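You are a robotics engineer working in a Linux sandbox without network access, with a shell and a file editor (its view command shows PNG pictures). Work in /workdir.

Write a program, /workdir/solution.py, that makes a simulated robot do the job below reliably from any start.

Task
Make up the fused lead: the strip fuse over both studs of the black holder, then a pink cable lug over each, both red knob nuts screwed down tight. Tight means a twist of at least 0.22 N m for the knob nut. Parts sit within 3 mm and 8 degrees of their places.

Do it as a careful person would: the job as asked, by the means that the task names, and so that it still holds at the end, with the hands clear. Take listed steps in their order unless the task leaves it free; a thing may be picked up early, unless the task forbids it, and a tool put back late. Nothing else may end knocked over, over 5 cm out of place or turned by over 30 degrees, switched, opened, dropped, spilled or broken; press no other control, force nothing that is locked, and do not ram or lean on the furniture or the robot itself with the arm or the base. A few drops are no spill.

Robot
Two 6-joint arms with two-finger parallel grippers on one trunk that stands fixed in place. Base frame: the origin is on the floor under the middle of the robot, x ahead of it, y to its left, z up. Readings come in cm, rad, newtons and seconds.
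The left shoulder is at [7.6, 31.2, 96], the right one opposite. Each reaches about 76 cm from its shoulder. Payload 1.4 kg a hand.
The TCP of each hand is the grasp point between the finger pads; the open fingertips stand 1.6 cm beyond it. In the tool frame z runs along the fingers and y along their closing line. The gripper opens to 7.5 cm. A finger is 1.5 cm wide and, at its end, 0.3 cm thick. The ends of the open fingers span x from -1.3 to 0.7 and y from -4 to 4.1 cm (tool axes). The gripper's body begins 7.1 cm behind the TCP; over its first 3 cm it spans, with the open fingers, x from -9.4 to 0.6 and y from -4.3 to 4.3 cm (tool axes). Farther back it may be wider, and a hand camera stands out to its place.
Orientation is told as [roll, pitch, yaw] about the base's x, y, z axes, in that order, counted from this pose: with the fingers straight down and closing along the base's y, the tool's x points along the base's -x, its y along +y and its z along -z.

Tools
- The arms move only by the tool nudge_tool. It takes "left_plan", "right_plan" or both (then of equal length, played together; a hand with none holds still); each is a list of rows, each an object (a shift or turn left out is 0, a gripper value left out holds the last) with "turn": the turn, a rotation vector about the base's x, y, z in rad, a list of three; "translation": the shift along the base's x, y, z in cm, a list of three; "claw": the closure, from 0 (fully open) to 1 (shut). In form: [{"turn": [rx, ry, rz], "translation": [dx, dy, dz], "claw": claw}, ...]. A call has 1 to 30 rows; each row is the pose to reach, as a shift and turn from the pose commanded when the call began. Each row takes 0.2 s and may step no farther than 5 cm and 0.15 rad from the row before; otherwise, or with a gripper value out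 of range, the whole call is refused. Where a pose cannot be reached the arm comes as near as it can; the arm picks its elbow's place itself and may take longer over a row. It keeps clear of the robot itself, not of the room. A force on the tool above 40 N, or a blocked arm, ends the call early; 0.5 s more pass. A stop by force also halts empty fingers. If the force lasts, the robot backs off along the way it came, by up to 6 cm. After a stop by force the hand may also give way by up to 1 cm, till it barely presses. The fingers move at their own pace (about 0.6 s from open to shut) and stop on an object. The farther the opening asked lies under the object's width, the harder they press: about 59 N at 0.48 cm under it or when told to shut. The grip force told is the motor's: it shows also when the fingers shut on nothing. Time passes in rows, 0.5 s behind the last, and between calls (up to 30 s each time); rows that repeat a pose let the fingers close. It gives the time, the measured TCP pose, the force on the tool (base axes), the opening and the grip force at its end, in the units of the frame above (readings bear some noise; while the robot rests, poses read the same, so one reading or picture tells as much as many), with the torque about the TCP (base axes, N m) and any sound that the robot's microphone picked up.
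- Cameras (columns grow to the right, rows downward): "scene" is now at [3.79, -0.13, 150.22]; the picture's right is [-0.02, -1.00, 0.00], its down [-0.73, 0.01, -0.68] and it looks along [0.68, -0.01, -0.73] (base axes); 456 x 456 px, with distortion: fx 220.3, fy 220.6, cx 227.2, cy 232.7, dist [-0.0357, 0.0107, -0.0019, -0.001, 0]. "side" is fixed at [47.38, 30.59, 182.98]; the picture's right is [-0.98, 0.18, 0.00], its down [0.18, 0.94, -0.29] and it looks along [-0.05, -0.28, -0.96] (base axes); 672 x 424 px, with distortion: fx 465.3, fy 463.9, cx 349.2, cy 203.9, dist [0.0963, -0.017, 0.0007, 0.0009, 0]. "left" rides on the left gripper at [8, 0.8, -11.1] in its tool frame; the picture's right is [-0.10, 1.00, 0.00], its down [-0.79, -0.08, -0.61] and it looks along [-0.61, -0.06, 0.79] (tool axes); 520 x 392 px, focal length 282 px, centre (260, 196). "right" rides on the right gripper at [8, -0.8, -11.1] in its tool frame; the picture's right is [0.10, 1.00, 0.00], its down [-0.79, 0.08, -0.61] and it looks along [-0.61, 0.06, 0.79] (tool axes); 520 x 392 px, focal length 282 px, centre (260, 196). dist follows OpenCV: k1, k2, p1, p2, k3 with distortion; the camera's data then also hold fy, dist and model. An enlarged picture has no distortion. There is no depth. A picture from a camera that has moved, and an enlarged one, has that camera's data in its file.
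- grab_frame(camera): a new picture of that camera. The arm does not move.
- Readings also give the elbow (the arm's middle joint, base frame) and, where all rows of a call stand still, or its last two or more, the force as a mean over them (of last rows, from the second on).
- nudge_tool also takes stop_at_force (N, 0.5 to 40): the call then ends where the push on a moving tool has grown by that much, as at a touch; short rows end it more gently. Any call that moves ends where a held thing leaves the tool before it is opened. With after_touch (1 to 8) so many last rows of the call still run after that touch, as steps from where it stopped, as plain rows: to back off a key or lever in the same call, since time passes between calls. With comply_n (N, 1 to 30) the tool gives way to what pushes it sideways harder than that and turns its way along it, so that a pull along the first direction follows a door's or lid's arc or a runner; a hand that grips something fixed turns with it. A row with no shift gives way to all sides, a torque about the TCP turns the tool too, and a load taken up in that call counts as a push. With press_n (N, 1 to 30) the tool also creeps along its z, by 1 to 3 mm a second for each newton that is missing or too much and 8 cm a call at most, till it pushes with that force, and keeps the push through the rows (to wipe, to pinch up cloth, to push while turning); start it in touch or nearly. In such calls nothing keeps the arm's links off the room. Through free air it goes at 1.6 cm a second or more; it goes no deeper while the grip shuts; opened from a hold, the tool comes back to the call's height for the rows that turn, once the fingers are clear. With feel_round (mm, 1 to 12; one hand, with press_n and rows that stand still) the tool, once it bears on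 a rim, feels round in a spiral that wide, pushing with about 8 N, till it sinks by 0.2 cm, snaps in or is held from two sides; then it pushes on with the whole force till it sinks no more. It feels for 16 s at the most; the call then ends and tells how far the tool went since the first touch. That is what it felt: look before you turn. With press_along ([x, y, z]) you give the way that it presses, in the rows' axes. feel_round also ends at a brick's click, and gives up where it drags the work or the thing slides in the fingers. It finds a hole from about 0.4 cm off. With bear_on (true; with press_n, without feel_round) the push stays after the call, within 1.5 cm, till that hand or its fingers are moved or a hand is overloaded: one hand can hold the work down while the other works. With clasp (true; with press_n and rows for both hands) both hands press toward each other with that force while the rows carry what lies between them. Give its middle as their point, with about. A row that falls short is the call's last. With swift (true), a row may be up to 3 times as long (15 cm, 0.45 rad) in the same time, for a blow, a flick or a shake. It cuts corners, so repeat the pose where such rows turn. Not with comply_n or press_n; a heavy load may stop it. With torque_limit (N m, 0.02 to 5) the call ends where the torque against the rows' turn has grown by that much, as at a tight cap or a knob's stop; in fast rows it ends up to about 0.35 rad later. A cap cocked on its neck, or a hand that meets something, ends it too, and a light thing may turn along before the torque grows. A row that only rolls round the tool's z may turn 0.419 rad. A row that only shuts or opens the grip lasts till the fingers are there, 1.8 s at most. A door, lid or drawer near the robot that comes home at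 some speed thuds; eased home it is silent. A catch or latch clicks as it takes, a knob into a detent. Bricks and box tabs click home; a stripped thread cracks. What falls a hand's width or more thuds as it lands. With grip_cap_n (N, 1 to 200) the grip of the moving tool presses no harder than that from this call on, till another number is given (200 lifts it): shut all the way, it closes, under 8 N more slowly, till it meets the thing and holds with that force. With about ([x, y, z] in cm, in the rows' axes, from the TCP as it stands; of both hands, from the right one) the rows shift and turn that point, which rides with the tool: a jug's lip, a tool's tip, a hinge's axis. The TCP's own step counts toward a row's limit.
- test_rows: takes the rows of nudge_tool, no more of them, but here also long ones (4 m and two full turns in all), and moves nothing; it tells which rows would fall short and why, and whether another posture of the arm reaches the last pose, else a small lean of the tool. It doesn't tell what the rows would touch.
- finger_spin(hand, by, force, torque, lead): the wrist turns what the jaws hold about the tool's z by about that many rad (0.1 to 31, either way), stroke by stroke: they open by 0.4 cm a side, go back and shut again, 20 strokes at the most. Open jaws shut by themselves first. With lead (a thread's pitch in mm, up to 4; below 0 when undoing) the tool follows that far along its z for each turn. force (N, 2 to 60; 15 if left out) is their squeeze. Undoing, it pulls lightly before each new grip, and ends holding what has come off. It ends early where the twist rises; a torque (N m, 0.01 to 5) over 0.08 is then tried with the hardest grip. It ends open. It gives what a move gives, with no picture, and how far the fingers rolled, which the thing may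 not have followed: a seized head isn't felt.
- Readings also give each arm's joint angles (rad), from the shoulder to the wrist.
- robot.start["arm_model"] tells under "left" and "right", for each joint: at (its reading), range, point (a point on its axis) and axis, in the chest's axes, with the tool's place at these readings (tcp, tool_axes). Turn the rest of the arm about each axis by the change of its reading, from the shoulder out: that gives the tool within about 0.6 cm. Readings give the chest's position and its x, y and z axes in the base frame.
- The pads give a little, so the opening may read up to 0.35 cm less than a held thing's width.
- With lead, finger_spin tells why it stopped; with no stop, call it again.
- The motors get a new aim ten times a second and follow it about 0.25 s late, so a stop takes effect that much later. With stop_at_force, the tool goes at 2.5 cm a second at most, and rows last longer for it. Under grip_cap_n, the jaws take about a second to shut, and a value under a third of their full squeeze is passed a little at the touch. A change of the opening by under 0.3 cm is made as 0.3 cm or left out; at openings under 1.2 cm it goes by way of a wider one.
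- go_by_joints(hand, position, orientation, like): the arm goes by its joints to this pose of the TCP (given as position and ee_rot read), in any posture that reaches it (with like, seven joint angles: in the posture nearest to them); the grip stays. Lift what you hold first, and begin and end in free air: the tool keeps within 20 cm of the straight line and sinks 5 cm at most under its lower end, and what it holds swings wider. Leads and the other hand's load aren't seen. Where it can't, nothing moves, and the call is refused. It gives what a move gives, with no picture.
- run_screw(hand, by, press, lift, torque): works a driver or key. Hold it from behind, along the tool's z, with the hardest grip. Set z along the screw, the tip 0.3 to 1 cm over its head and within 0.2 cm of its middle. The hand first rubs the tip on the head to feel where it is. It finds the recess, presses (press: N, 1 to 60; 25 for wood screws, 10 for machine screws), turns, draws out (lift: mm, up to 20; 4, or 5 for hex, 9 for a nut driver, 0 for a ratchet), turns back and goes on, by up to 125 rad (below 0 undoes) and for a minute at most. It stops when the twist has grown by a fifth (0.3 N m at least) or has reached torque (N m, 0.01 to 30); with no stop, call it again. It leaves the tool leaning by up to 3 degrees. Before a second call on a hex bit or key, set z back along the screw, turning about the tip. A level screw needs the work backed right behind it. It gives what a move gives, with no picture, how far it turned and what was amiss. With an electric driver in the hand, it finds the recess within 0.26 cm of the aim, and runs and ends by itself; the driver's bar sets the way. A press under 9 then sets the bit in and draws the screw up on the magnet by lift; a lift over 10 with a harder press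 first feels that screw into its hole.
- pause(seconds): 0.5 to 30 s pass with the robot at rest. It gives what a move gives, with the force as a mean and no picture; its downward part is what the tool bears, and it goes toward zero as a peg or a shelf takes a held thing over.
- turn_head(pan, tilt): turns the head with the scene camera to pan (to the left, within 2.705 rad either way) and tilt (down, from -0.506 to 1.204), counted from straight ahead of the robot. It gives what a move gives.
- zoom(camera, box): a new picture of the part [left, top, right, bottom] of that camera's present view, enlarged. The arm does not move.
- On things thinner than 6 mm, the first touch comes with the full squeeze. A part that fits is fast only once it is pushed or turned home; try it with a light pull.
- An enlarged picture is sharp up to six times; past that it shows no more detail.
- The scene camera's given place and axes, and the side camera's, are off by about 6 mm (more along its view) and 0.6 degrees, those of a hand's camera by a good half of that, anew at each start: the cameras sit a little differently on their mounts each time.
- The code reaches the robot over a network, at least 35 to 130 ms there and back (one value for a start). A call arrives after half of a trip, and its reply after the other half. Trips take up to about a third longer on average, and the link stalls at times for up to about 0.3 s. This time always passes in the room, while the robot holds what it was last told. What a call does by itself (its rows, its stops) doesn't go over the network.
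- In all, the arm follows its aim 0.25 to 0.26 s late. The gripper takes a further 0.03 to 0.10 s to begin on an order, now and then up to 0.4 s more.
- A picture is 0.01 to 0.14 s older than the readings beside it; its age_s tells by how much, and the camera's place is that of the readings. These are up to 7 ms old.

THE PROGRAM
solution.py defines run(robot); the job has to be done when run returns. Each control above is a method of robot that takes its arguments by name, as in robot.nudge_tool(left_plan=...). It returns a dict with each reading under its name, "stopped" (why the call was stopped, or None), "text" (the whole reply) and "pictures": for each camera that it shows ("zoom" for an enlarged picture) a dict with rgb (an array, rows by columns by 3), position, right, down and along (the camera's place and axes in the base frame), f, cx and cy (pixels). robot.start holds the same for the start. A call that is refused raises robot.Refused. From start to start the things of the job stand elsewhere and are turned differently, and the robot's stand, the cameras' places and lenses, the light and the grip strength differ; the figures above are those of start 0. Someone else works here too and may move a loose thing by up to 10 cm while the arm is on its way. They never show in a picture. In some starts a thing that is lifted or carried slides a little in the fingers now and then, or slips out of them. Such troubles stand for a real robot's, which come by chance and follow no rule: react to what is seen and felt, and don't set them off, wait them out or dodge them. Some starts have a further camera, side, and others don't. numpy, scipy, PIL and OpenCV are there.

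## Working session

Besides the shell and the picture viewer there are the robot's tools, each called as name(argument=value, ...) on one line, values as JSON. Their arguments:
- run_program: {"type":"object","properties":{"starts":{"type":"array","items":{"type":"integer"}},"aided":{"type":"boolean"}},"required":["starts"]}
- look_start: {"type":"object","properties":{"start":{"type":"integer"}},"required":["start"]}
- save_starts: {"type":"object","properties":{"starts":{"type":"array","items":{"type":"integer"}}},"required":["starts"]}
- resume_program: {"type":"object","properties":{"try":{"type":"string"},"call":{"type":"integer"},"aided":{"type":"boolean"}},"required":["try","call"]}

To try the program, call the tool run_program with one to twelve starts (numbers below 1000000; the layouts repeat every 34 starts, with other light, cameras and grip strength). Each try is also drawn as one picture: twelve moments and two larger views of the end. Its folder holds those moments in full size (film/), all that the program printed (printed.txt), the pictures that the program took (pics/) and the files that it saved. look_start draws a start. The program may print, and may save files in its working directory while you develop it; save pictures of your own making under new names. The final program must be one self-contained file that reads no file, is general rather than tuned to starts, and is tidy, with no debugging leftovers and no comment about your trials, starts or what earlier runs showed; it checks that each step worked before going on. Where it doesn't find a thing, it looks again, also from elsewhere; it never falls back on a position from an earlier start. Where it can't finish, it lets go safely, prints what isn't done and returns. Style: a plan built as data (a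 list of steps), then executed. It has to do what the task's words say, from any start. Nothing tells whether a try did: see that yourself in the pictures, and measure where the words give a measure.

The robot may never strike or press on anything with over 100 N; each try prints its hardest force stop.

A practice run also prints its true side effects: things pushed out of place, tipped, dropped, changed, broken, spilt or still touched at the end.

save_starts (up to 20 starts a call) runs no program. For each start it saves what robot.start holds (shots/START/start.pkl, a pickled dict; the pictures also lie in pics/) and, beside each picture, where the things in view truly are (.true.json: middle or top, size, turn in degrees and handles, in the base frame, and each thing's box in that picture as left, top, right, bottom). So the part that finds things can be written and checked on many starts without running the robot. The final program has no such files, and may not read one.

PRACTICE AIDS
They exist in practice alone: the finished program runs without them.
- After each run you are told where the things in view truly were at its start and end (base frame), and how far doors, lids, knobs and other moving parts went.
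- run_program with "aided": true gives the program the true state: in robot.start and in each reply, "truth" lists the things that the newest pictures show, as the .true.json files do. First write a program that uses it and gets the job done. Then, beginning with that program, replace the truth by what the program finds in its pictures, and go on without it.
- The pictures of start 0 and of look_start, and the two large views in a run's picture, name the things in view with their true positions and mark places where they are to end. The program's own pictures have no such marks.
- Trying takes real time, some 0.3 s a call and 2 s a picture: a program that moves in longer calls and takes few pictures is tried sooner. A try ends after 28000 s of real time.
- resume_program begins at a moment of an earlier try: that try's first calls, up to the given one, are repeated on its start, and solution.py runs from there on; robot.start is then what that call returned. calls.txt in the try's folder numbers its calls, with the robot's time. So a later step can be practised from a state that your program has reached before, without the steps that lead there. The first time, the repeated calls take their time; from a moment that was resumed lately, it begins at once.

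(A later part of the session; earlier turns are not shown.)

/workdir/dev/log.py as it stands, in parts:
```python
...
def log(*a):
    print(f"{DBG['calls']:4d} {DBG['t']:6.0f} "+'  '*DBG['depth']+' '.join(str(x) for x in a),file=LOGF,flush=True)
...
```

run_program(starts=[58,68,73,101,1026,1030,1032,1034,1036,1049,1021,1040], aided=true)

```text
start 58: the program ran to its end; ended at 1323 s after 570 calls; force stops 0; side effects: none; picture: runs/027_start58/film.png
truly, at the start (base frame, cm): strip fuse middle [44.5, -17.0, 80.9], turned -90.0 degrees; crimped ring lug middle [36.7, 3.0, 80.0], turned 90.0 degrees; crimped ring lug middle [32.9, -16.2, 80.0], turned 30.0 degrees; knob nut middle [39.3, 20.5, 80.6], turned -43.0 degrees; knob nut middle [27.1, 5.3, 80.6], turned 32.0 degrees; short power cable middle [36.8, 14.0, 79.9]; fused lead pallet middle [37.0, 2.0, 79.1], turned -90.0 degrees; short power cable middle [42.4, -10.6, 79.9]; strip fuse holder middle [42.5, 2.0, 81.3], turned -90.0 degrees; direction switch middle [61.1, 24.1, 82.6], slid to 0.0 (shut 0.0, open 0.9); electric screwdriver middle [61.5, 23.8, 80.2], turned -83.0 degrees
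truly, at the end (base frame, cm): strip fuse middle [42.4, 2.0, 82.2], turned -90.0 degrees; crimped ring lug middle [42.5, -2.7, 82.5], turned -91.0 degrees; crimped ring lug middle [42.7, 6.9, 82.5], turned 87.0 degrees; knob nut middle [42.5, 5.1, 83.4], turned 88.0 degrees; knob nut middle [42.5, -1.0, 83.4], turned -89.0 degrees
truly, parts that move: direction switch slides from 0 (shut) to 9 (open) mm: 0 at the start, 0 to 0 on the way, 0 at the end; screwdriver trigger turns from 0 (shut) to 6 (open) degrees: -0 at the start, -0 to -0 on the way, -0 at the end; torque ring turns from -60 (shut) to 60 (open) degrees: -0 at the start, -0 to -0 on the way, -0 at the end; screwdriver bit turns from 0 (shut) to 360 (open) degrees: -0 at the start, -0 to -0 on the way, 0 at the end; air screwdriver bit turns from 0 (shut) to 360 (open) degrees: -0 at the start, -0 to -0 on the way, -0 at the end
Trying to start a nut on the right stud: the nut is no longer where it was.
The fused lead is made up.
[calls 570 time 1322 real 2181]

start 68: the program ran to its end; ended at 1589 s after 768 calls; force stops 0; side effects: none; picture: runs/027_start68/film.png
truly, at the start (base frame, cm): strip fuse middle [54.5, -22.0, 80.9], turned -90.0 degrees; crimped ring lug middle [38.1, -7.9, 80.0], turned -91.0 degrees; crimped ring lug middle [49.1, 17.7, 80.0], turned 128.0 degrees; knob nut middle [59.8, 31.5, 79.2], turned 141.0 degrees; knob nut middle [39.0, 9.7, 80.6], turned 112.0 degrees; short power cable middle [37.9, -19.0, 79.9]; fused lead pallet middle [47.0, -3.0, 79.1], turned -90.0 degrees; strip fuse holder middle [52.5, -3.0, 81.3], turned -90.0 degrees; short power cable middle [42.3, 26.4, 79.9]
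truly, at the end (base frame, cm): strip fuse middle [52.5, -2.9, 82.2], turned -90.0 degrees; crimped ring lug middle [52.5, -7.7, 82.5], turned -91.0 degrees; crimped ring lug middle [52.6, 1.8, 82.5], turned 89.0 degrees; knob nut middle [52.5, -6.0, 83.4], turned 40.0 degrees; knob nut middle [52.5, 0.1, 83.4], turned 161.0 degrees
truly, parts that move: direction switch slides from 0 (shut) to 9 (open) mm: 0 at the start, 0 to 0 on the way, 0 at the end; torque ring turns from -60 (shut) to 60 (open) degrees: -0 at the start, -0 to -0 on the way, -0 at the end; screwdriver trigger turns from 0 (shut) to 6 (open) degrees: -0 at the start, -0 to -0 on the way, -0 at the end; screwdriver bit turns from 0 (shut) to 360 (open) degrees: -0 at the start, -0 to -0 on the way, 0 at the end; air screwdriver bit turns from 0 (shut) to 360 (open) degrees: -0 at the start, -0 to -0 on the way, -0 at the end
Trying to put a lug over the right stud: the right arm was stopped: stopped in row 8 (right hand): the held thing left the tool; the commanded pose is now the measured one.
Trying to start a nut on the right stud: the left arm was stopped: stopped in row 6 (left hand): the held thing left the tool; the commanded pose is now the measured one.
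Trying to run the left nut down: nudge_tool was refused: row 1 steps farther than a row can; nothing moved.
The fused lead is made up.
[calls 768 time 1589 real 2526]

start 73: the program ran to its end; ended at 1667 s after 754 calls; force stops 0; side effects: none; picture: runs/027_start73/film.png
truly, at the start (base frame, cm): strip fuse middle [44.5, -27.0, 80.9], turned -90.0 degrees; crimped ring lug middle [22.9, -13.7, 79.6], turned -65.0 degrees; crimped ring lug middle [35.1, -7.3, 80.0], turned 89.0 degrees; knob nut middle [38.0, 11.1, 80.6], turned 46.0 degrees; knob nut middle [30.7, -0.1, 80.6], turned -122.0 degrees; short power cable middle [27.7, -23.7, 79.8]; short power cable middle [35.2, 3.7, 79.9]; fused lead pallet middle [37.0, -8.0, 79.1], turned -90.0 degrees; strip fuse holder middle [42.5, -8.0, 81.3], turned -90.0 degrees; direction switch middle [61.1, 14.1, 82.6], slid to 0.0 (shut 0.0, open 0.9); electric screwdriver middle [61.5, 13.8, 80.2], turned -83.0 degrees; torque ring middle [60.0, 23.8, 80.2], turned to -0.0 degrees (shut -60.0, open 60.0); screwdriver trigger middle [63.1, 18.7, 80.2], turned to -0.0 degrees (shut 0.0, open 6.0); screwdriver cord middle [68.6, -26.8, 78.5]; screwdriver bit middle [59.5, 27.9, 80.2], turned to -0.0 degrees (shut 0.0, open 360.0)
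truly, at the end (base frame, cm): strip fuse middle [42.5, -8.1, 82.2], turned 89.0 degrees; crimped ring lug middle [41.2, -12.3, 82.5], turned -133.0 degrees; crimped ring lug middle [42.6, -3.3, 82.5], turned 85.0 degrees; knob nut middle [42.5, -11.1, 83.4], turned 165.0 degrees; knob nut middle [42.5, -5.0, 83.4], turned 101.0 degrees
truly, parts that move: direction switch slides from 0 (shut) to 9 (open) mm: 0 at the start, 0 to 0 on the way, 0 at the end; torque ring turns from -60 (shut) to 60 (open) degrees: -0 at the start, -0 to -0 on the way, -0 at the end; screwdriver trigger turns from 0 (shut) to 6 (open) degrees: -0 at the start, -0 to -0 on the way, -0 at the end; screwdriver bit turns from 0 (shut) to 360 (open) degrees: -0 at the start, -0 to -0 on the way, 0 at the end; air screwdriver bit turns from 0 (shut) to 360 (open) degrees: -0 at the start, -0 to -0 on the way, -0 at the end
Not done: set the right lug straight.
[calls 754 time 1666 real 2793]

start 101: the program ran to its end; ended at 1028 s after 609 calls; force stops 0; side effects: none; picture: runs/027_start101/film.png
truly, at the start (base frame, cm): strip fuse middle [39.5, -22.0, 80.9], turned -90.0 degrees; crimped ring lug middle [30.0, 23.5, 80.0], turned -68.0 degrees; crimped ring lug middle [47.5, -7.9, 78.6], turned -108.0 degrees; knob nut middle [29.0, -15.8, 80.6], turned 100.0 degrees; knob nut middle [35.7, 8.1, 80.6], turned 46.0 degrees; short power cable middle [33.0, 13.0, 80.2]; fused lead pallet middle [32.0, -3.0, 79.1], turned -90.0 degrees; strip fuse holder middle [37.5, -3.0, 81.3], turned -90.0 degrees; direction switch middle [56.1, 19.1, 82.6], slid to 0.0 (shut 0.0, open 0.9); electric screwdriver middle [56.5, 18.8, 80.2], turned -83.0 degrees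; short power cable middle [44.3, -18.4, 79.8]; torque ring middle [55.0, 28.8, 80.2], turned to -0.0 degrees (shut -60.0, open 60.0); screwdriver bit middle [54.5, 32.9, 80.2], turned to -0.0 degrees (shut 0.0, open 360.0)
truly, at the end (base frame, cm): strip fuse middle [37.6, -3.0, 82.2], turned -90.0 degrees; crimped ring lug middle [37.8, 1.8, 83.0], turned 80.0 degrees; crimped ring lug middle [30.3, -22.0, 80.1], turned -120.0 degrees; knob nut middle [29.0, -15.8, 80.6], turned 100.0 degrees; knob nut middle [29.4, 9.5, 80.6], turned -116.0 degrees; short power cable middle [25.1, -31.7, 79.8]
truly, parts that move: direction switch slides from 0 (shut) to 9 (open) mm: 0 at the start, 0 to 0 on the way, 0 at the end; torque ring turns from -60 (shut) to 60 (open) degrees: -0 at the start, -0 to -0 on the way, -0 at the end; screwdriver bit turns from 0 (shut) to 360 (open) degrees: -0 at the start, -0 to -0 on the way, -0 at the end
Not done: put a lug over the right stud; start a nut on the left stud; start a nut on the right stud; run the left nut down; set the left lug straight; tighten the left nut; run the right nut down; set the right lug straight; tighten the right nut; check the lead with the hands clear.
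[calls 609 time 1028 real 1334]

start 1026: the program ran to its end; ended at 476 s after 292 calls; force stops 0; side effects: none; picture: runs/027_start1026/film.png
truly, at the start (base frame, cm): strip fuse middle [39.5, -27.0, 80.9], turned -90.0 degrees; crimped ring lug middle [20.1, -12.7, 80.0], turned 4.0 degrees; crimped ring lug middle [44.0, 2.0, 80.0], turned 112.0 degrees; knob nut middle [34.0, 4.7, 80.6], turned -132.0 degrees; knob nut middle [41.0, 19.3, 80.6], turned 150.0 degrees; short power cable middle [30.9, -13.0, 81.1]; strip fuse holder middle [37.5, -8.0, 81.3], turned -90.0 degrees; fused lead pallet middle [32.0, -8.0, 79.1], turned -90.0 degrees; short power cable middle [39.8, 12.2, 79.9]; direction switch middle [56.1, 14.1, 82.6], slid to 0.0 (shut 0.0, open 0.9); electric screwdriver middle [56.5, 13.8, 80.2], turned -83.0 degrees; torque ring middle [55.0, 23.8, 80.2], turned to -0.0 degrees (shut -60.0, open 60.0); screwdriver bit middle [54.5, 27.9, 80.2], turned to -0.0 degrees (shut 0.0, open 360.0); screwdriver trigger middle [58.1, 18.7, 80.2], turned to -0.0 degrees (shut 0.0, open 6.0); screwdriver cord middle [63.6, -26.8, 78.5]; air screwdriver bit middle [60.5, 25.1, 78.8], turned to -0.0 degrees (shut 0.0, open 360.0)
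truly, at the end (base frame, cm): strip fuse middle [37.5, -8.1, 82.2], turned -91.0 degrees; crimped ring lug middle [36.0, -12.1, 82.5], turned -144.0 degrees; crimped ring lug middle [37.5, -3.2, 82.9], turned 90.0 degrees; knob nut middle [37.5, -5.0, 84.1], turned -63.0 degrees; knob nut middle [37.5, -11.1, 84.1], turned 159.0 degrees
truly, parts that move: direction switch slides from 0 (shut) to 9 (open) mm: 0 at the start, 0 to 0 on the way, 0 at the end; torque ring turns from -60 (shut) to 60 (open) degrees: -0 at the start, -0 to -0 on the way, -0 at the end; screwdriver bit turns from 0 (shut) to 360 (open) degrees: -0 at the start, -0 to -0 on the way, -0 at the end; screwdriver trigger turns from 0 (shut) to 6 (open) degrees: -0 at the start, -0 to -0 on the way, -0 at the end; air screwdriver bit turns from 0 (shut) to 360 (open) degrees: -0 at the start, -0 to -0 on the way, -0 at the end
The fused lead is made up.
[calls 292 time 476 real 626]

start 1030: the program ran to its end; ended at 553 s after 350 calls; force stops 0; side effects: none; picture: runs/027_start1030/film.png
truly, at the start (base frame, cm): strip fuse middle [39.5, -22.0, 80.9], turned -90.0 degrees; crimped ring lug middle [27.7, -4.4, 80.1], turned -2.0 degrees; crimped ring lug middle [42.9, 10.0, 80.0], turned 113.0 degrees; knob nut middle [17.5, -10.8, 79.3], turned 95.0 degrees; knob nut middle [29.7, 11.9, 80.6], turned 153.0 degrees; fused lead pallet middle [32.0, -3.0, 79.1], turned -90.0 degrees; short power cable middle [38.5, 20.1, 79.9]; strip fuse holder middle [37.5, -3.0, 81.3], turned -90.0 degrees; short power cable middle [32.7, -10.8, 79.9]; direction switch middle [56.1, 19.1, 82.6], slid to 0.0 (shut 0.0, open 0.9); electric screwdriver middle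 [56.5, 18.8, 80.2], turned -83.0 degrees; torque ring middle [55.0, 28.8, 80.2], turned to -0.0 degrees (shut -60.0, open 60.0); screwdriver cord middle [63.6, -21.8, 78.5]; screwdriver trigger middle [58.1, 23.7, 80.2], turned to -0.0 degrees (shut 0.0, open 6.0); screwdriver bit middle [54.5, 32.9, 80.2], turned to -0.0 degrees (shut 0.0, open 360.0)
truly, at the end (base frame, cm): strip fuse middle [37.4, -3.0, 82.2], turned -90.0 degrees; crimped ring lug middle [37.4, -7.8, 83.0], turned -89.0 degrees; crimped ring lug middle [37.9, 1.7, 82.9], turned 79.0 degrees; knob nut middle [17.5, -10.8, 79.3], turned 95.0 degrees; knob nut middle [37.5, 0.0, 84.1], turned 161.0 degrees
truly, parts that move: direction switch slides from 0 (shut) to 9 (open) mm: 0 at the start, 0 to 0 on the way, 0 at the end; torque ring turns from -60 (shut) to 60 (open) degrees: -0 at the start, -0 to -0 on the way, -0 at the end; screwdriver trigger turns from 0 (shut) to 6 (open) degrees: -0 at the start, -0 to -0 on the way, -0 at the end; screwdriver bit turns from 0 (shut) to 360 (open) degrees: -0 at the start, -0 to -0 on the way, -0 at the end; air screwdriver bit turns from 0 (shut) to 360 (open) degrees: -0 at the start, -0 to -0 on the way, -0 at the end
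Trying to start a nut on the right stud: the nut is no longer where it was.
Trying to start a nut on the right stud: the nut is no longer where it was.
Trying to start a nut on the right stud: the nut is no longer where it was.
Trying to start a nut on the right stud: the nut is no longer where it was.
Trying to start a nut on the right stud: the nut is no longer where it was.
Trying to start a nut on the right stud: the nut is no longer where it was.
Not done: start a nut on the right stud.
[calls 350 time 553 real 690]

start 1032: the program ran to its end; ended at 918 s after 564 calls; force stops 0; side effects: none; picture: runs/027_start1032/film.png
truly, at the start (base frame, cm): strip fuse middle [39.5, -27.0, 80.9], turned -90.0 degrees; crimped ring lug middle [25.7, 0.4, 80.7], turned -11.0 degrees; crimped ring lug middle [33.3, -30.0, 80.0], turned -39.0 degrees; knob nut middle [41.3, 14.0, 80.6], turned 93.0 degrees; knob nut middle [30.4, -8.1, 80.6], turned -71.0 degrees; short power cable middle [41.9, -36.9, 79.9]; strip fuse holder middle [37.5, -8.0, 81.3], turned -90.0 degrees; fused lead pallet middle [32.0, -8.0, 79.1], turned -90.0 degrees; screwdriver bit middle [54.5, 27.9, 80.2], turned to -0.0 degrees (shut 0.0, open 360.0); torque ring middle [55.0, 23.8, 80.2], turned to -0.0 degrees (shut -60.0, open 60.0); short power cable middle [36.3, 1.3, 80.5]; direction switch middle [56.1, 14.1, 82.6], slid to 0.0 (shut 0.0, open 0.9); screwdriver trigger middle [58.1, 18.7, 80.2], turned to -0.0 degrees (shut 0.0, open 6.0); electric screwdriver middle [56.5, 13.8, 80.2], turned -83.0 degrees; air screwdriver bit middle [60.5, 25.1, 78.8], turned to -0.0 degrees (shut 0.0, open 360.0); aluminium chassis plate middle [62.0, 45.5, 82.7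], turned -87.0 degrees
truly, at the end (base frame, cm): strip fuse middle [37.5, -8.0, 82.2], turned -89.0 degrees; crimped ring lug middle [32.6, -17.2, 80.0], turned -29.0 degrees; crimped ring lug middle [39.0, -3.9, 82.4], turned 39.0 degrees; knob nut middle [37.5, -11.1, 84.1], turned 7.0 degrees; knob nut middle [37.5, -5.0, 84.1], turned 121.0 degrees; short power cable middle [40.1, -24.6, 80.5]
truly, parts that move: screwdriver bit turns from 0 (shut) to 360 (open) degrees: -0 at the start, -0 to -0 on the way, -0 at the end; torque ring turns from -60 (shut) to 60 (open) degrees: -0 at the start, -0 to -0 on the way, -0 at the end; direction switch slides from 0 (shut) to 9 (open) mm: 0 at the start, 0 to 0 on the way, 0 at the end; screwdriver trigger turns from 0 (shut) to 6 (open) degrees: -0 at the start, -0 to -0 on the way, -0 at the end; air screwdriver bit turns from 0 (shut) to 360 (open) degrees: -0 at the start, -0 to -0 on the way, -0 at the end
Trying to start a nut on the left stud: a part has left its seat.
The fused lead is made up.
[calls 564 time 918 real 1453]

start 1034: the program ran to its end; ended at 959 s after 592 calls; force stops 0; side effects: none; picture: runs/027_start1034/film.png
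truly, at the start (base frame, cm): strip fuse middle [39.5, -22.0, 80.9], turned -90.0 degrees; crimped ring lug middle [47.9, 22.7, 78.7], turned -90.0 degrees; crimped ring lug middle [20.4, -6.2, 80.0], turned 92.0 degrees; knob nut middle [30.7, -17.3, 80.6], turned -20.0 degrees; knob nut middle [29.5, 16.1, 80.6], turned -106.0 degrees; short power cable middle [19.9, 4.8, 79.9]; strip fuse holder middle [37.5, -3.0, 81.3], turned -90.0 degrees; fused lead pallet middle [32.0, -3.0, 79.1], turned -90.0 degrees; short power cable middle [48.0, 11.7, 78.5]; direction switch middle [56.1, 19.1, 82.6], slid to 0.0 (shut 0.0, open 0.9); electric screwdriver middle [56.5, 18.8, 80.2], turned -83.0 degrees; torque ring middle [55.0, 28.8, 80.2], turned to -0.0 degrees (shut -60.0, open 60.0); screwdriver trigger middle [58.1, 23.7, 80.2], turned to -0.0 degrees (shut 0.0, open 6.0); screwdriver bit middle [54.5, 32.9, 80.2], turned to -0.0 degrees (shut 0.0, open 360.0); air screwdriver bit middle [60.5, 30.1, 78.8], turned to -0.0 degrees (shut 0.0, open 360.0); screwdriver cord middle [63.6, -21.8, 78.5]
truly, at the end (base frame, cm): strip fuse middle [37.6, -3.0, 82.2], turned -90.0 degrees; crimped ring lug middle [31.2, -10.0, 80.2], turned -124.0 degrees; crimped ring lug middle [37.5, 1.8, 82.9], turned 90.0 degrees; knob nut middle [30.7, -17.3, 80.6], turned -20.0 degrees; knob nut middle [29.5, 16.1, 80.6], turned -106.0 degrees; short power cable middle [24.1, -18.1, 79.9]
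truly, parts that move: direction switch slides from 0 (shut) to 9 (open) mm: 0 at the start, 0 to 0 on the way, 0 at the end; torque ring turns from -60 (shut) to 60 (open) degrees: -0 at the start, -0 to -0 on the way, -0 at the end; screwdriver trigger turns from 0 (shut) to 6 (open) degrees: -0 at the start, -0 to -0 on the way, -0 at the end; screwdriver bit turns from 0 (shut) to 360 (open) degrees: -0 at the start, -0 to -0 on the way, -0 at the end; air screwdriver bit turns from 0 (shut) to 360 (open) degrees: -0 at the start, -0 to -0 on the way, -0 at the end
Not done: put a lug over the right stud; start a nut on the left stud; start a nut on the right stud.
[calls 592 time 959 real 1304]

start 1036: the program ran to its end; ended at 691 s after 422 calls; force stops 0; side effects: none; picture: runs/027_start1036/film.png
truly, at the start (base frame, cm): strip fuse middle [54.5, -17.0, 80.9], turned -90.0 degrees; crimped ring lug middle [48.7, 25.8, 80.0], turned -124.0 degrees; crimped ring lug middle [34.8, 2.8, 80.0], turned -22.0 degrees; knob nut middle [41.0, 5.5, 80.6], turned 23.0 degrees; knob nut middle [32.9, 10.1, 79.2], turned 30.0 degrees; short power cable middle [42.6, 16.6, 79.9]; short power cable middle [45.1, -0.9, 80.9]; fused lead pallet middle [47.0, 2.0, 79.1], turned -90.0 degrees; strip fuse holder middle [52.5, 2.0, 81.3], turned -90.0 degrees
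truly, at the end (base frame, cm): strip fuse middle [52.5, 2.0, 82.2], turned -90.0 degrees; crimped ring lug middle [52.5, 6.8, 82.9], turned 89.0 degrees; crimped ring lug middle [51.6, -2.6, 82.8], turned -118.0 degrees; knob nut middle [52.5, 5.0, 84.1], turned -60.0 degrees; knob nut middle [52.5, -1.1, 84.1], turned -164.0 degrees
truly, parts that move: direction switch slides from 0 (shut) to 9 (open) mm: 0 at the start, 0 to 0 on the way, 0 at the end; torque ring turns from -60 (shut) to 60 (open) degrees: -0 at the start, -0 to -0 on the way, -0 at the end; screwdriver trigger turns from 0 (shut) to 6 (open) degrees: -0 at the start, -0 to -0 on the way, -0 at the end; screwdriver bit turns from 0 (shut) to 360 (open) degrees: -0 at the start, -0 to -0 on the way, -0 at the end; air screwdriver bit turns from 0 (shut) to 360 (open) degrees: -0 at the start, -0 to -0 on the way, -0 at the end
The fused lead is made up.
[calls 422 time 691 real 948]

start 1049: the program ran to its end; ended at 519 s after 349 calls; force stops 0; side effects: none; picture: runs/027_start1049/film.png
truly, at the start (base frame, cm): strip fuse middle [39.5, -32.0, 80.9], turned -90.0 degrees; crimped ring lug middle [26.3, -19.0, 80.0], turned 47.0 degrees; crimped ring lug middle [33.9, -37.9, 80.1], turned -63.0 degrees; knob nut middle [43.9, -4.8, 80.6], turned -112.0 degrees; knob nut middle [32.9, 12.4, 80.6], turned -88.0 degrees; short power cable middle [33.9, -11.3, 81.5]; fused lead pallet middle [32.0, -13.0, 79.1], turned -90.0 degrees; strip fuse holder middle [37.5, -13.0, 81.3], turned -90.0 degrees; short power cable middle [39.0, -47.7, 79.3]; screwdriver bit middle [54.5, 22.9, 80.2], turned to -0.0 degrees (shut 0.0, open 360.0); torque ring middle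 [55.0, 18.8, 80.2], turned to -0.0 degrees (shut -60.0, open 60.0); power board middle [59.9, 42.5, 82.0], turned -87.0 degrees; direction switch middle [56.1, 9.1, 82.6], slid to 0.0 (shut 0.0, open 0.9); screwdriver trigger middle [58.1, 13.7, 80.2], turned to -0.0 degrees (shut 0.0, open 6.0); aluminium chassis plate middle [62.0, 40.5, 82.7], turned -87.0 degrees; air screwdriver bit middle [60.5, 20.1, 78.8], turned to -0.0 degrees (shut 0.0, open 360.0)
truly, at the end (base frame, cm): strip fuse middle [37.5, -12.9, 82.2], turned 89.0 degrees; crimped ring lug middle [37.4, -17.9, 83.3], turned -90.0 degrees; crimped ring lug middle [37.5, -8.2, 82.9], turned 89.0 degrees; knob nut middle [37.5, -9.9, 84.1], turned -178.0 degrees; knob nut middle [52.4, -19.3, 79.6], turned -67.0 degrees; short power cable middle [37.0, -28.5, 80.6]
truly, parts that move: screwdriver bit turns from 0 (shut) to 360 (open) degrees: -0 at the start, -0 to -0 on the way, -0 at the end; torque ring turns from -60 (shut) to 60 (open) degrees: -0 at the start, -0 to -0 on the way, -0 at the end; direction switch slides from 0 (shut) to 9 (open) mm: 0 at the start, 0 to 0 on the way, 0 at the end; screwdriver trigger turns from 0 (shut) to 6 (open) degrees: -0 at the start, -0 to -0 on the way, -0 at the end; air screwdriver bit turns from 0 (shut) to 360 (open) degrees: -0 at the start, -0 to -0 on the way, -0 at the end; air screwdriver lever turns from 0 (shut) to 6 (open) degrees: -0 at the start, -0 to -0 on the way, -0 at the end
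Trying to start a nut on the right stud: the nut is not on its stud.
Trying to start a nut on the right stud: no nut is to be seen within reach.
Trying to start a nut on the right stud: no nut is to be seen within reach.
Trying to start a nut on the right stud: no nut is to be seen within reach.
Trying to start a nut on the right stud: no nut is to be seen within reach.
Trying to start a nut on the right stud: no nut is to be seen within reach.
Not done: start a nut on the right stud.
[calls 349 time 519 real 709]

start 1021: the program ran to its end; ended at 845 s after 495 calls; force stops 0; side effects: none; picture: runs/027_start1021/film.png
truly, at the start (base frame, cm): strip fuse middle [44.5, -27.0, 80.9], turned -90.0 degrees; crimped ring lug middle [39.4, 12.6, 80.0], turned 71.0 degrees; crimped ring lug middle [47.2, 6.0, 80.0], turned -128.0 degrees; knob nut middle [22.6, -8.5, 79.3], turned 94.0 degrees; knob nut middle [51.5, 18.9, 79.3], turned -93.0 degrees; fused lead pallet middle [37.0, -8.0, 79.1], turned -90.0 degrees; short power cable middle [43.1, 23.0, 79.8]; short power cable middle [38.1, 1.2, 79.9]; strip fuse holder middle [42.5, -8.0, 81.3], turned -90.0 degrees; direction switch middle [61.1, 14.1, 82.6], slid to 0.0 (shut 0.0, open 0.9); torque ring middle [60.0, 23.8, 80.2], turned to -0.0 degrees (shut -60.0, open 60.0); electric screwdriver middle [61.5, 13.8, 80.2], turned -83.0 degrees; screwdriver bit middle [59.5, 27.9, 80.2], turned to -0.0 degrees (shut 0.0, open 360.0); screwdriver trigger middle [63.1, 18.7, 80.2], turned to -0.0 degrees (shut 0.0, open 6.0); air screwdriver bit middle [65.5, 25.1, 78.8], turned to -0.0 degrees (shut 0.0, open 360.0)
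truly, at the end (base frame, cm): strip fuse middle [42.5, -8.0, 82.2], turned -90.0 degrees; crimped ring lug middle [42.5, -3.2, 82.9], turned 89.0 degrees; crimped ring lug middle [42.5, -12.9, 82.9], turned -90.0 degrees; knob nut middle [42.5, -5.0, 84.1], turned -115.0 degrees; knob nut middle [42.5, -11.1, 84.1], turned 97.0 degrees
truly, parts that move: direction switch slides from 0 (shut) to 9 (open) mm: 0 at the start, 0 to 0 on the way, 0 at the end; torque ring turns from -60 (shut) to 60 (open) degrees: -0 at the start, -0 to -0 on the way, -0 at the end; screwdriver bit turns from 0 (shut) to 360 (open) degrees: -0 at the start, -0 to -0 on the way, -0 at the end; screwdriver trigger turns from 0 (shut) to 6 (open) degrees: -0 at the start, -0 to -0 on the way, -0 at the end; air screwdriver bit turns from 0 (shut) to 360 (open) degrees: -0 at the start, -0 to -0 on the way, -0 at the end
Trying to start a nut on the left stud: the fingers do not go round the nut.
The fused lead is made up.
[calls 495 time 844 real 1032]

start 1040: the program ran to its end; ended at 408 s after 259 calls; force stops 0; side effects: none; picture: runs/027_start1040/film.png
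truly, at the start (base frame, cm): strip fuse middle [39.5, -12.0, 80.9], turned -90.0 degrees; crimped ring lug middle [20.0, -3.7, 80.0], turned -79.0 degrees; crimped ring lug middle [43.1, 13.9, 80.0], turned 104.0 degrees; knob nut middle [30.1, 28.4, 80.6], turned 92.0 degrees; knob nut middle [44.3, -0.8, 80.6], turned -58.0 degrees; short power cable middle [22.1, -14.5, 79.9]; short power cable middle [40.4, 24.6, 79.9]; strip fuse holder middle [37.5, 7.0, 81.3], turned -90.0 degrees; fused lead pallet middle [32.0, 7.0, 79.1], turned -90.0 degrees; direction switch middle [56.1, 29.1, 82.6], slid to 0.0 (shut 0.0, open 0.9); electric screwdriver middle [56.5, 28.8, 80.2], turned -83.0 degrees; torque ring middle [55.0, 38.8, 80.2], turned to -0.0 degrees (shut -60.0, open 60.0); screwdriver trigger middle [58.1, 33.7, 80.2], turned to -0.0 degrees (shut 0.0, open 6.0); screwdriver bit middle [54.5, 42.9, 80.2], turned to -0.0 degrees (shut 0.0, open 360.0); air screwdriver bit middle [60.5, 40.1, 78.8], turned to -0.0 degrees (shut 0.0, open 360.0); small panel lug middle [68.0, 30.9, 78.2], turned -171.0 degrees
truly, at the end (base frame, cm): strip fuse middle [37.5, 6.9, 82.2], turned -90.0 degrees; crimped ring lug middle [37.5, 2.1, 82.9], turned -91.0 degrees; crimped ring lug middle [37.5, 11.8, 82.9], turned 90.0 degrees; knob nut middle [37.5, 10.0, 84.1], turned -179.0 degrees; knob nut middle [37.5, 3.9, 84.1], turned -85.0 degrees
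truly, parts that move: direction switch slides from 0 (shut) to 9 (open) mm: 0 at the start, 0 to 0 on the way, 0 at the end; torque ring turns from -60 (shut) to 60 (open) degrees: -0 at the start, -0 to -0 on the way, -0 at the end; screwdriver trigger turns from 0 (shut) to 6 (open) degrees: -0 at the start, -0 to -0 on the way, -0 at the end; screwdriver bit turns from 0 (shut) to 360 (open) degrees: -0 at the start, -0 to -0 on the way, -0 at the end; air screwdriver bit turns from 0 (shut) to 360 (open) degrees: -0 at the start, -0 to -0 on the way, -0 at the end
The fused lead is made up.
[calls 259 time 408 real 526]
```

```bash
cd /workdir && cat > dev/ev.sh <<'E'
#!/bin/sh
# ev.sh run from to [pattern]
P=${4:-'TROUBLE|STOP|REFUSED|SOUND|fit \[|go_to_part|truth|pick ->|swing|run_down|tighten|TIGHT|follow'}
awk -v a=${2:-0} -v b=${3:-99999} '$1>=a && $1<=b' /workdir/runs/$1/log.txt | grep -E "$P" | sed -E 's/^ *([0-9]+) +[0-9]+ +/\1 /; s/  +/ /g; s/\[ /[/g; s/ ?[FH]\[[^]]*\]y-?[0-9]+t[0-9]+//g; s/best_fit -> //; s/go_to_part -> //; s/([0-9]\.[0-9])[0-9]([] ])/\1\2/g' | cut -c1-${W:-190}
E
chmod +x dev/ev.sh; dev/ev.sh 027_start101 150 400 'go_to_part|truth|pick ->|measure ->|TROUBLE'
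```

```text
154 truth L[37.8,1.8,83.0]y80t12 L[47.5,-7.9,78.6]y-108t135 N[29.0,-15.8,80.6]y100t0 N[29.4,9.5,80.6]y-116t0
157 lug left from [46.6 -9.0 80.0] lean20 side15 x-110cam REST [26.5 13.1 81.5] lean22 side-20 x-87cam c10.4
166 pick -> gap 1.2 f 58.7
168 measure -> gap 1.2 slip [0.0 -0.1 0.1] [5.9 0.2 -0.1]
182 truth L[37.8,1.8,83.0]y80t12 L[26.2,14.6,80.1]y-90t116 N[29.0,-15.8,80.6]y100t0 N[29.4,9.5,80.6]y-116t0
185 lug right from [25.5 13.0 81.5] lean26 side-25 x96cam REST [29.3 -7.5 81.8] lean21 side19 x57cam c7.5
198 pick -> gap 1.0 f 59.1
200 measure -> gap 1.0 slip [-0.0 -0.4 -0.0] [4.6 1.5 -1.2]
214 truth L[37.8,1.8,83.0]y80t12 L[30.0,-5.8,80.1]y-119t116 N[29.0,-15.8,80.6]y100t0 N[29.4,9.5,80.6]y-116t0
217 lug left from [28.3 -7.2 81.4] lean20 side18 x-122cam REST [26.9 13.1 81.7] lean32 side-31 x-85cam c8.0
228 pick -> gap 1.1 f 59.2
230 measure -> gap 1.1 slip [-0.0 -0.1 -0.0] [-3.5 0.8 -1.3 ]
244 truth L[37.8,1.8,83.0]y80t12 L[25.9,14.5,80.1]y-88t116 N[29.0,-15.8,80.6]y100t0 N[29.4,9.5,80.6]y-116t0
247 lug right from [25.2 12.8 81.5] lean24 side-23 x97cam REST [29.2 -7.5 81.7] lean21 side19 x57cam c7.1
260 pick -> gap 1.0 f 59.6
262 measure -> gap 1.0 slip [0.0 -0.6 -0.0] [4.6 1.7 -2.9]
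276 truth L[37.8,1.8,83.0]y80t12 L[30.0,-5.8,80.1]y-120t116 N[29.0,-15.8,80.6]y100t0 N[29.4,9.5,80.6]y-116t0
278 lug right from [28.4 -7.0 81.4 ] lean22 side-21 x63cam REST [29.5 -23.7 81.8 ] lean32 side31 x55cam c8.1
287 pick -> gap 1.1 f 58.6
289 measure -> gap 1.1 slip [0.0 -0.2 -0.0] [-0.5 -0.1 -1.4]
303 truth L[37.8,1.8,83.0]y80t12 L[29.7,-21.7,80.1]y-113t167 N[29.0,-15.8,80.6]y100t0 N[29.4,9.5,80.6]y-116t0
306 lug right from [28.3 -22.5 80.7] lean21 side-20 x64body REST [28.1 -23.8 81.7] lean45 side44 x-53body c13.3
317 pick -> gap 1.3 f 58.9
319 measure -> gap 1.3 slip [0.2 -0.1 0.0] [-0.0 4.0 -3.7]
333 truth L[37.8,1.8,83.0]y80t12 L[30.3,-24.8,80.1]y122t116 N[29.0,-15.8,80.6]y100t0 N[29.4,9.5,80.6]y-116t0
335 lug right from [28.7 -23.5 81.1] lean16 side-16 x-57body REST [29.5 -23.4 81.7] lean31 side31 x60body c7.8
346 pick -> gap 1.2 f 58.9
348 measure -> gap 1.2 slip [-0.1 -0.1 0.0] [-2.6 2. -3.2]
362 truth L[37.8,1.8,83.0]y80t12 L[30.1,-22.0,80.1]y-120t116 N[29.0,-15.8,80.6]y100t0 N[29.4,9.5,80.6]y-116t0
364 lug right from [28.5 -23. 81.1] lean20 side-20 x60body REST [29.6 -23.5 81.7] lean31 side31 x60cam c8.1
375 pick -> gap 1.1 f 59.5
377 measure -> gap 1.1 slip [-0.0 -0.1 -0.0] [-3.4 0.8 -3.0]
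391 truth L[37.8,1.8,83.0]y80t12 L[30.2,-22.2,80.1]y-118t116 N[29.0,-15.8,80.6]y100t0 N[29.4,9.5,80.6]y-116t0
393 lug right from [28.6 -23.2 81.0] lean20 side-19 x62body REST [29.6 -23.5 81.7] lean31 side31 x60body c8.1
```

```bash
cd /workdir && dev/ev.sh 027_start1034 90 400 'go_to_part|truth|TROUBLE' | sed -E 's/ N\[[^]]*\]y-?[0-9]+t[0-9]+//g'
```

```text
126 truth L[47.9,22.7,78.7]y-90t116 L[37.5,1.8,82.9]y90t8
135 truth L[47.9,22.7,78.7]y-90t116 L[37.5,1.8,82.9]y90t8
137 lug left from [46.5 22.1 80.1] lean29 side-29 x86body REST [27.7 8.9 81.7] lean31 side31 x-60cam c8.6
165 truth L[35.1,8.2,80.2]y167t102 L[37.5,1.8,82.9]y90t8
168 lug right from [32.0 8.5 81.7] lean16 side13 x-11cam REST [27.8 -2.4 81.6] lean32 side-31 x65cam c7.4
195 truth L[31.5,-2.2,80.2]y-125t102 L[37.5,1.8,82.9]y90t8
197 lug right from [29.6 -3.4 81.4] lean14 side11 x56cam REST [27.8 -2.4 81.6] lean32 side-31 x65cam c7.3
222 truth L[31.4,-1.9,80.2]y-125t102 L[37.5,1.8,82.9]y90t8
224 lug right from [29.5 -3.1 81.4] lean14 side11 x56cam REST [27.8 -2.4 81.6] lean32 side-31 x65cam c7.3
249 truth L[31.5,-1.8,80.2]y-125t102 L[37.5,1.8,82.9]y90t8
251 lug right from [29.6 -2.9 81.4] lean14 side11 x55cam REST [27.8 -2.4 81.6] lean32 side-31 x65cam c7.3
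276 truth L[31.1,-2.0,80.2]y-123t102 L[37.5,1.8,82.9]y90t8
279 lug left from [29.5 -2.4 81.4] lean13 side-11 x-120cam REST [27.8 5.6 81.6] lean32 side31 x-95cam c7.4
306 truth L[29.4,5.9,80.2]y-92t102 L[37.5,1.8,82.9]y90t8
308 lug left from [28.3 4.9 81.3] lean9 side-8 x-92body REST [27.8 5.4 81.6] lean31 side31 x-90body c7.2
335 truth L[29.8,6.0,80.2]y-93t102 L[37.5,1.8,82.9]y90t8
338 lug right from [28.3 5.3 81.1] lean7 side7 x87body REST [27.9 -10.2 81.6] lean31 side-31 x60body c7.2
365 truth L[31.0,-10.1,80.2]y-124t102 L[37.5,1.8,82.9]y90t8
367 lug right from [29.2 -11.5 81.3] lean13 side11 x57cam REST [27.8 -2.4 81.6] lean32 side-31 x65cam c7.3
392 truth L[31.3,-2.1,80.2]y-124t102 L[37.5,1.8,82.9]y90t8
394 lug right from [29.5 -3.4 81.4] lean14 side11 x57cam REST [27.8 -2.4 81.6] lean32 side-31 x65cam c7.3
```

```bash
cd /workdir && wc -l src/* && ls runs | tail -15
```

```text
   15 src/00_head.py
   82 src/10_geometry.py
  106 src/20_shapes.py
   96 src/25_parts.py
  150 src/30_vision.py
  174 src/32_finding.py
   65 src/34_ground.py
   82 src/36_kinds.py
  308 src/40_arm.py
  167 src/50_planning.py
  242 src/60_scene.py
  131 src/70_handling.py
  148 src/75_screwing.py
  198 src/80_job.py
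 1964 total
026_start68
026_start73
026_start74
027_start101
027_start1021
027_start1026
027_start1030
027_start1032
027_start1034
027_start1036
027_start1040
027_start1049
027_start58
027_start68
027_start73
```

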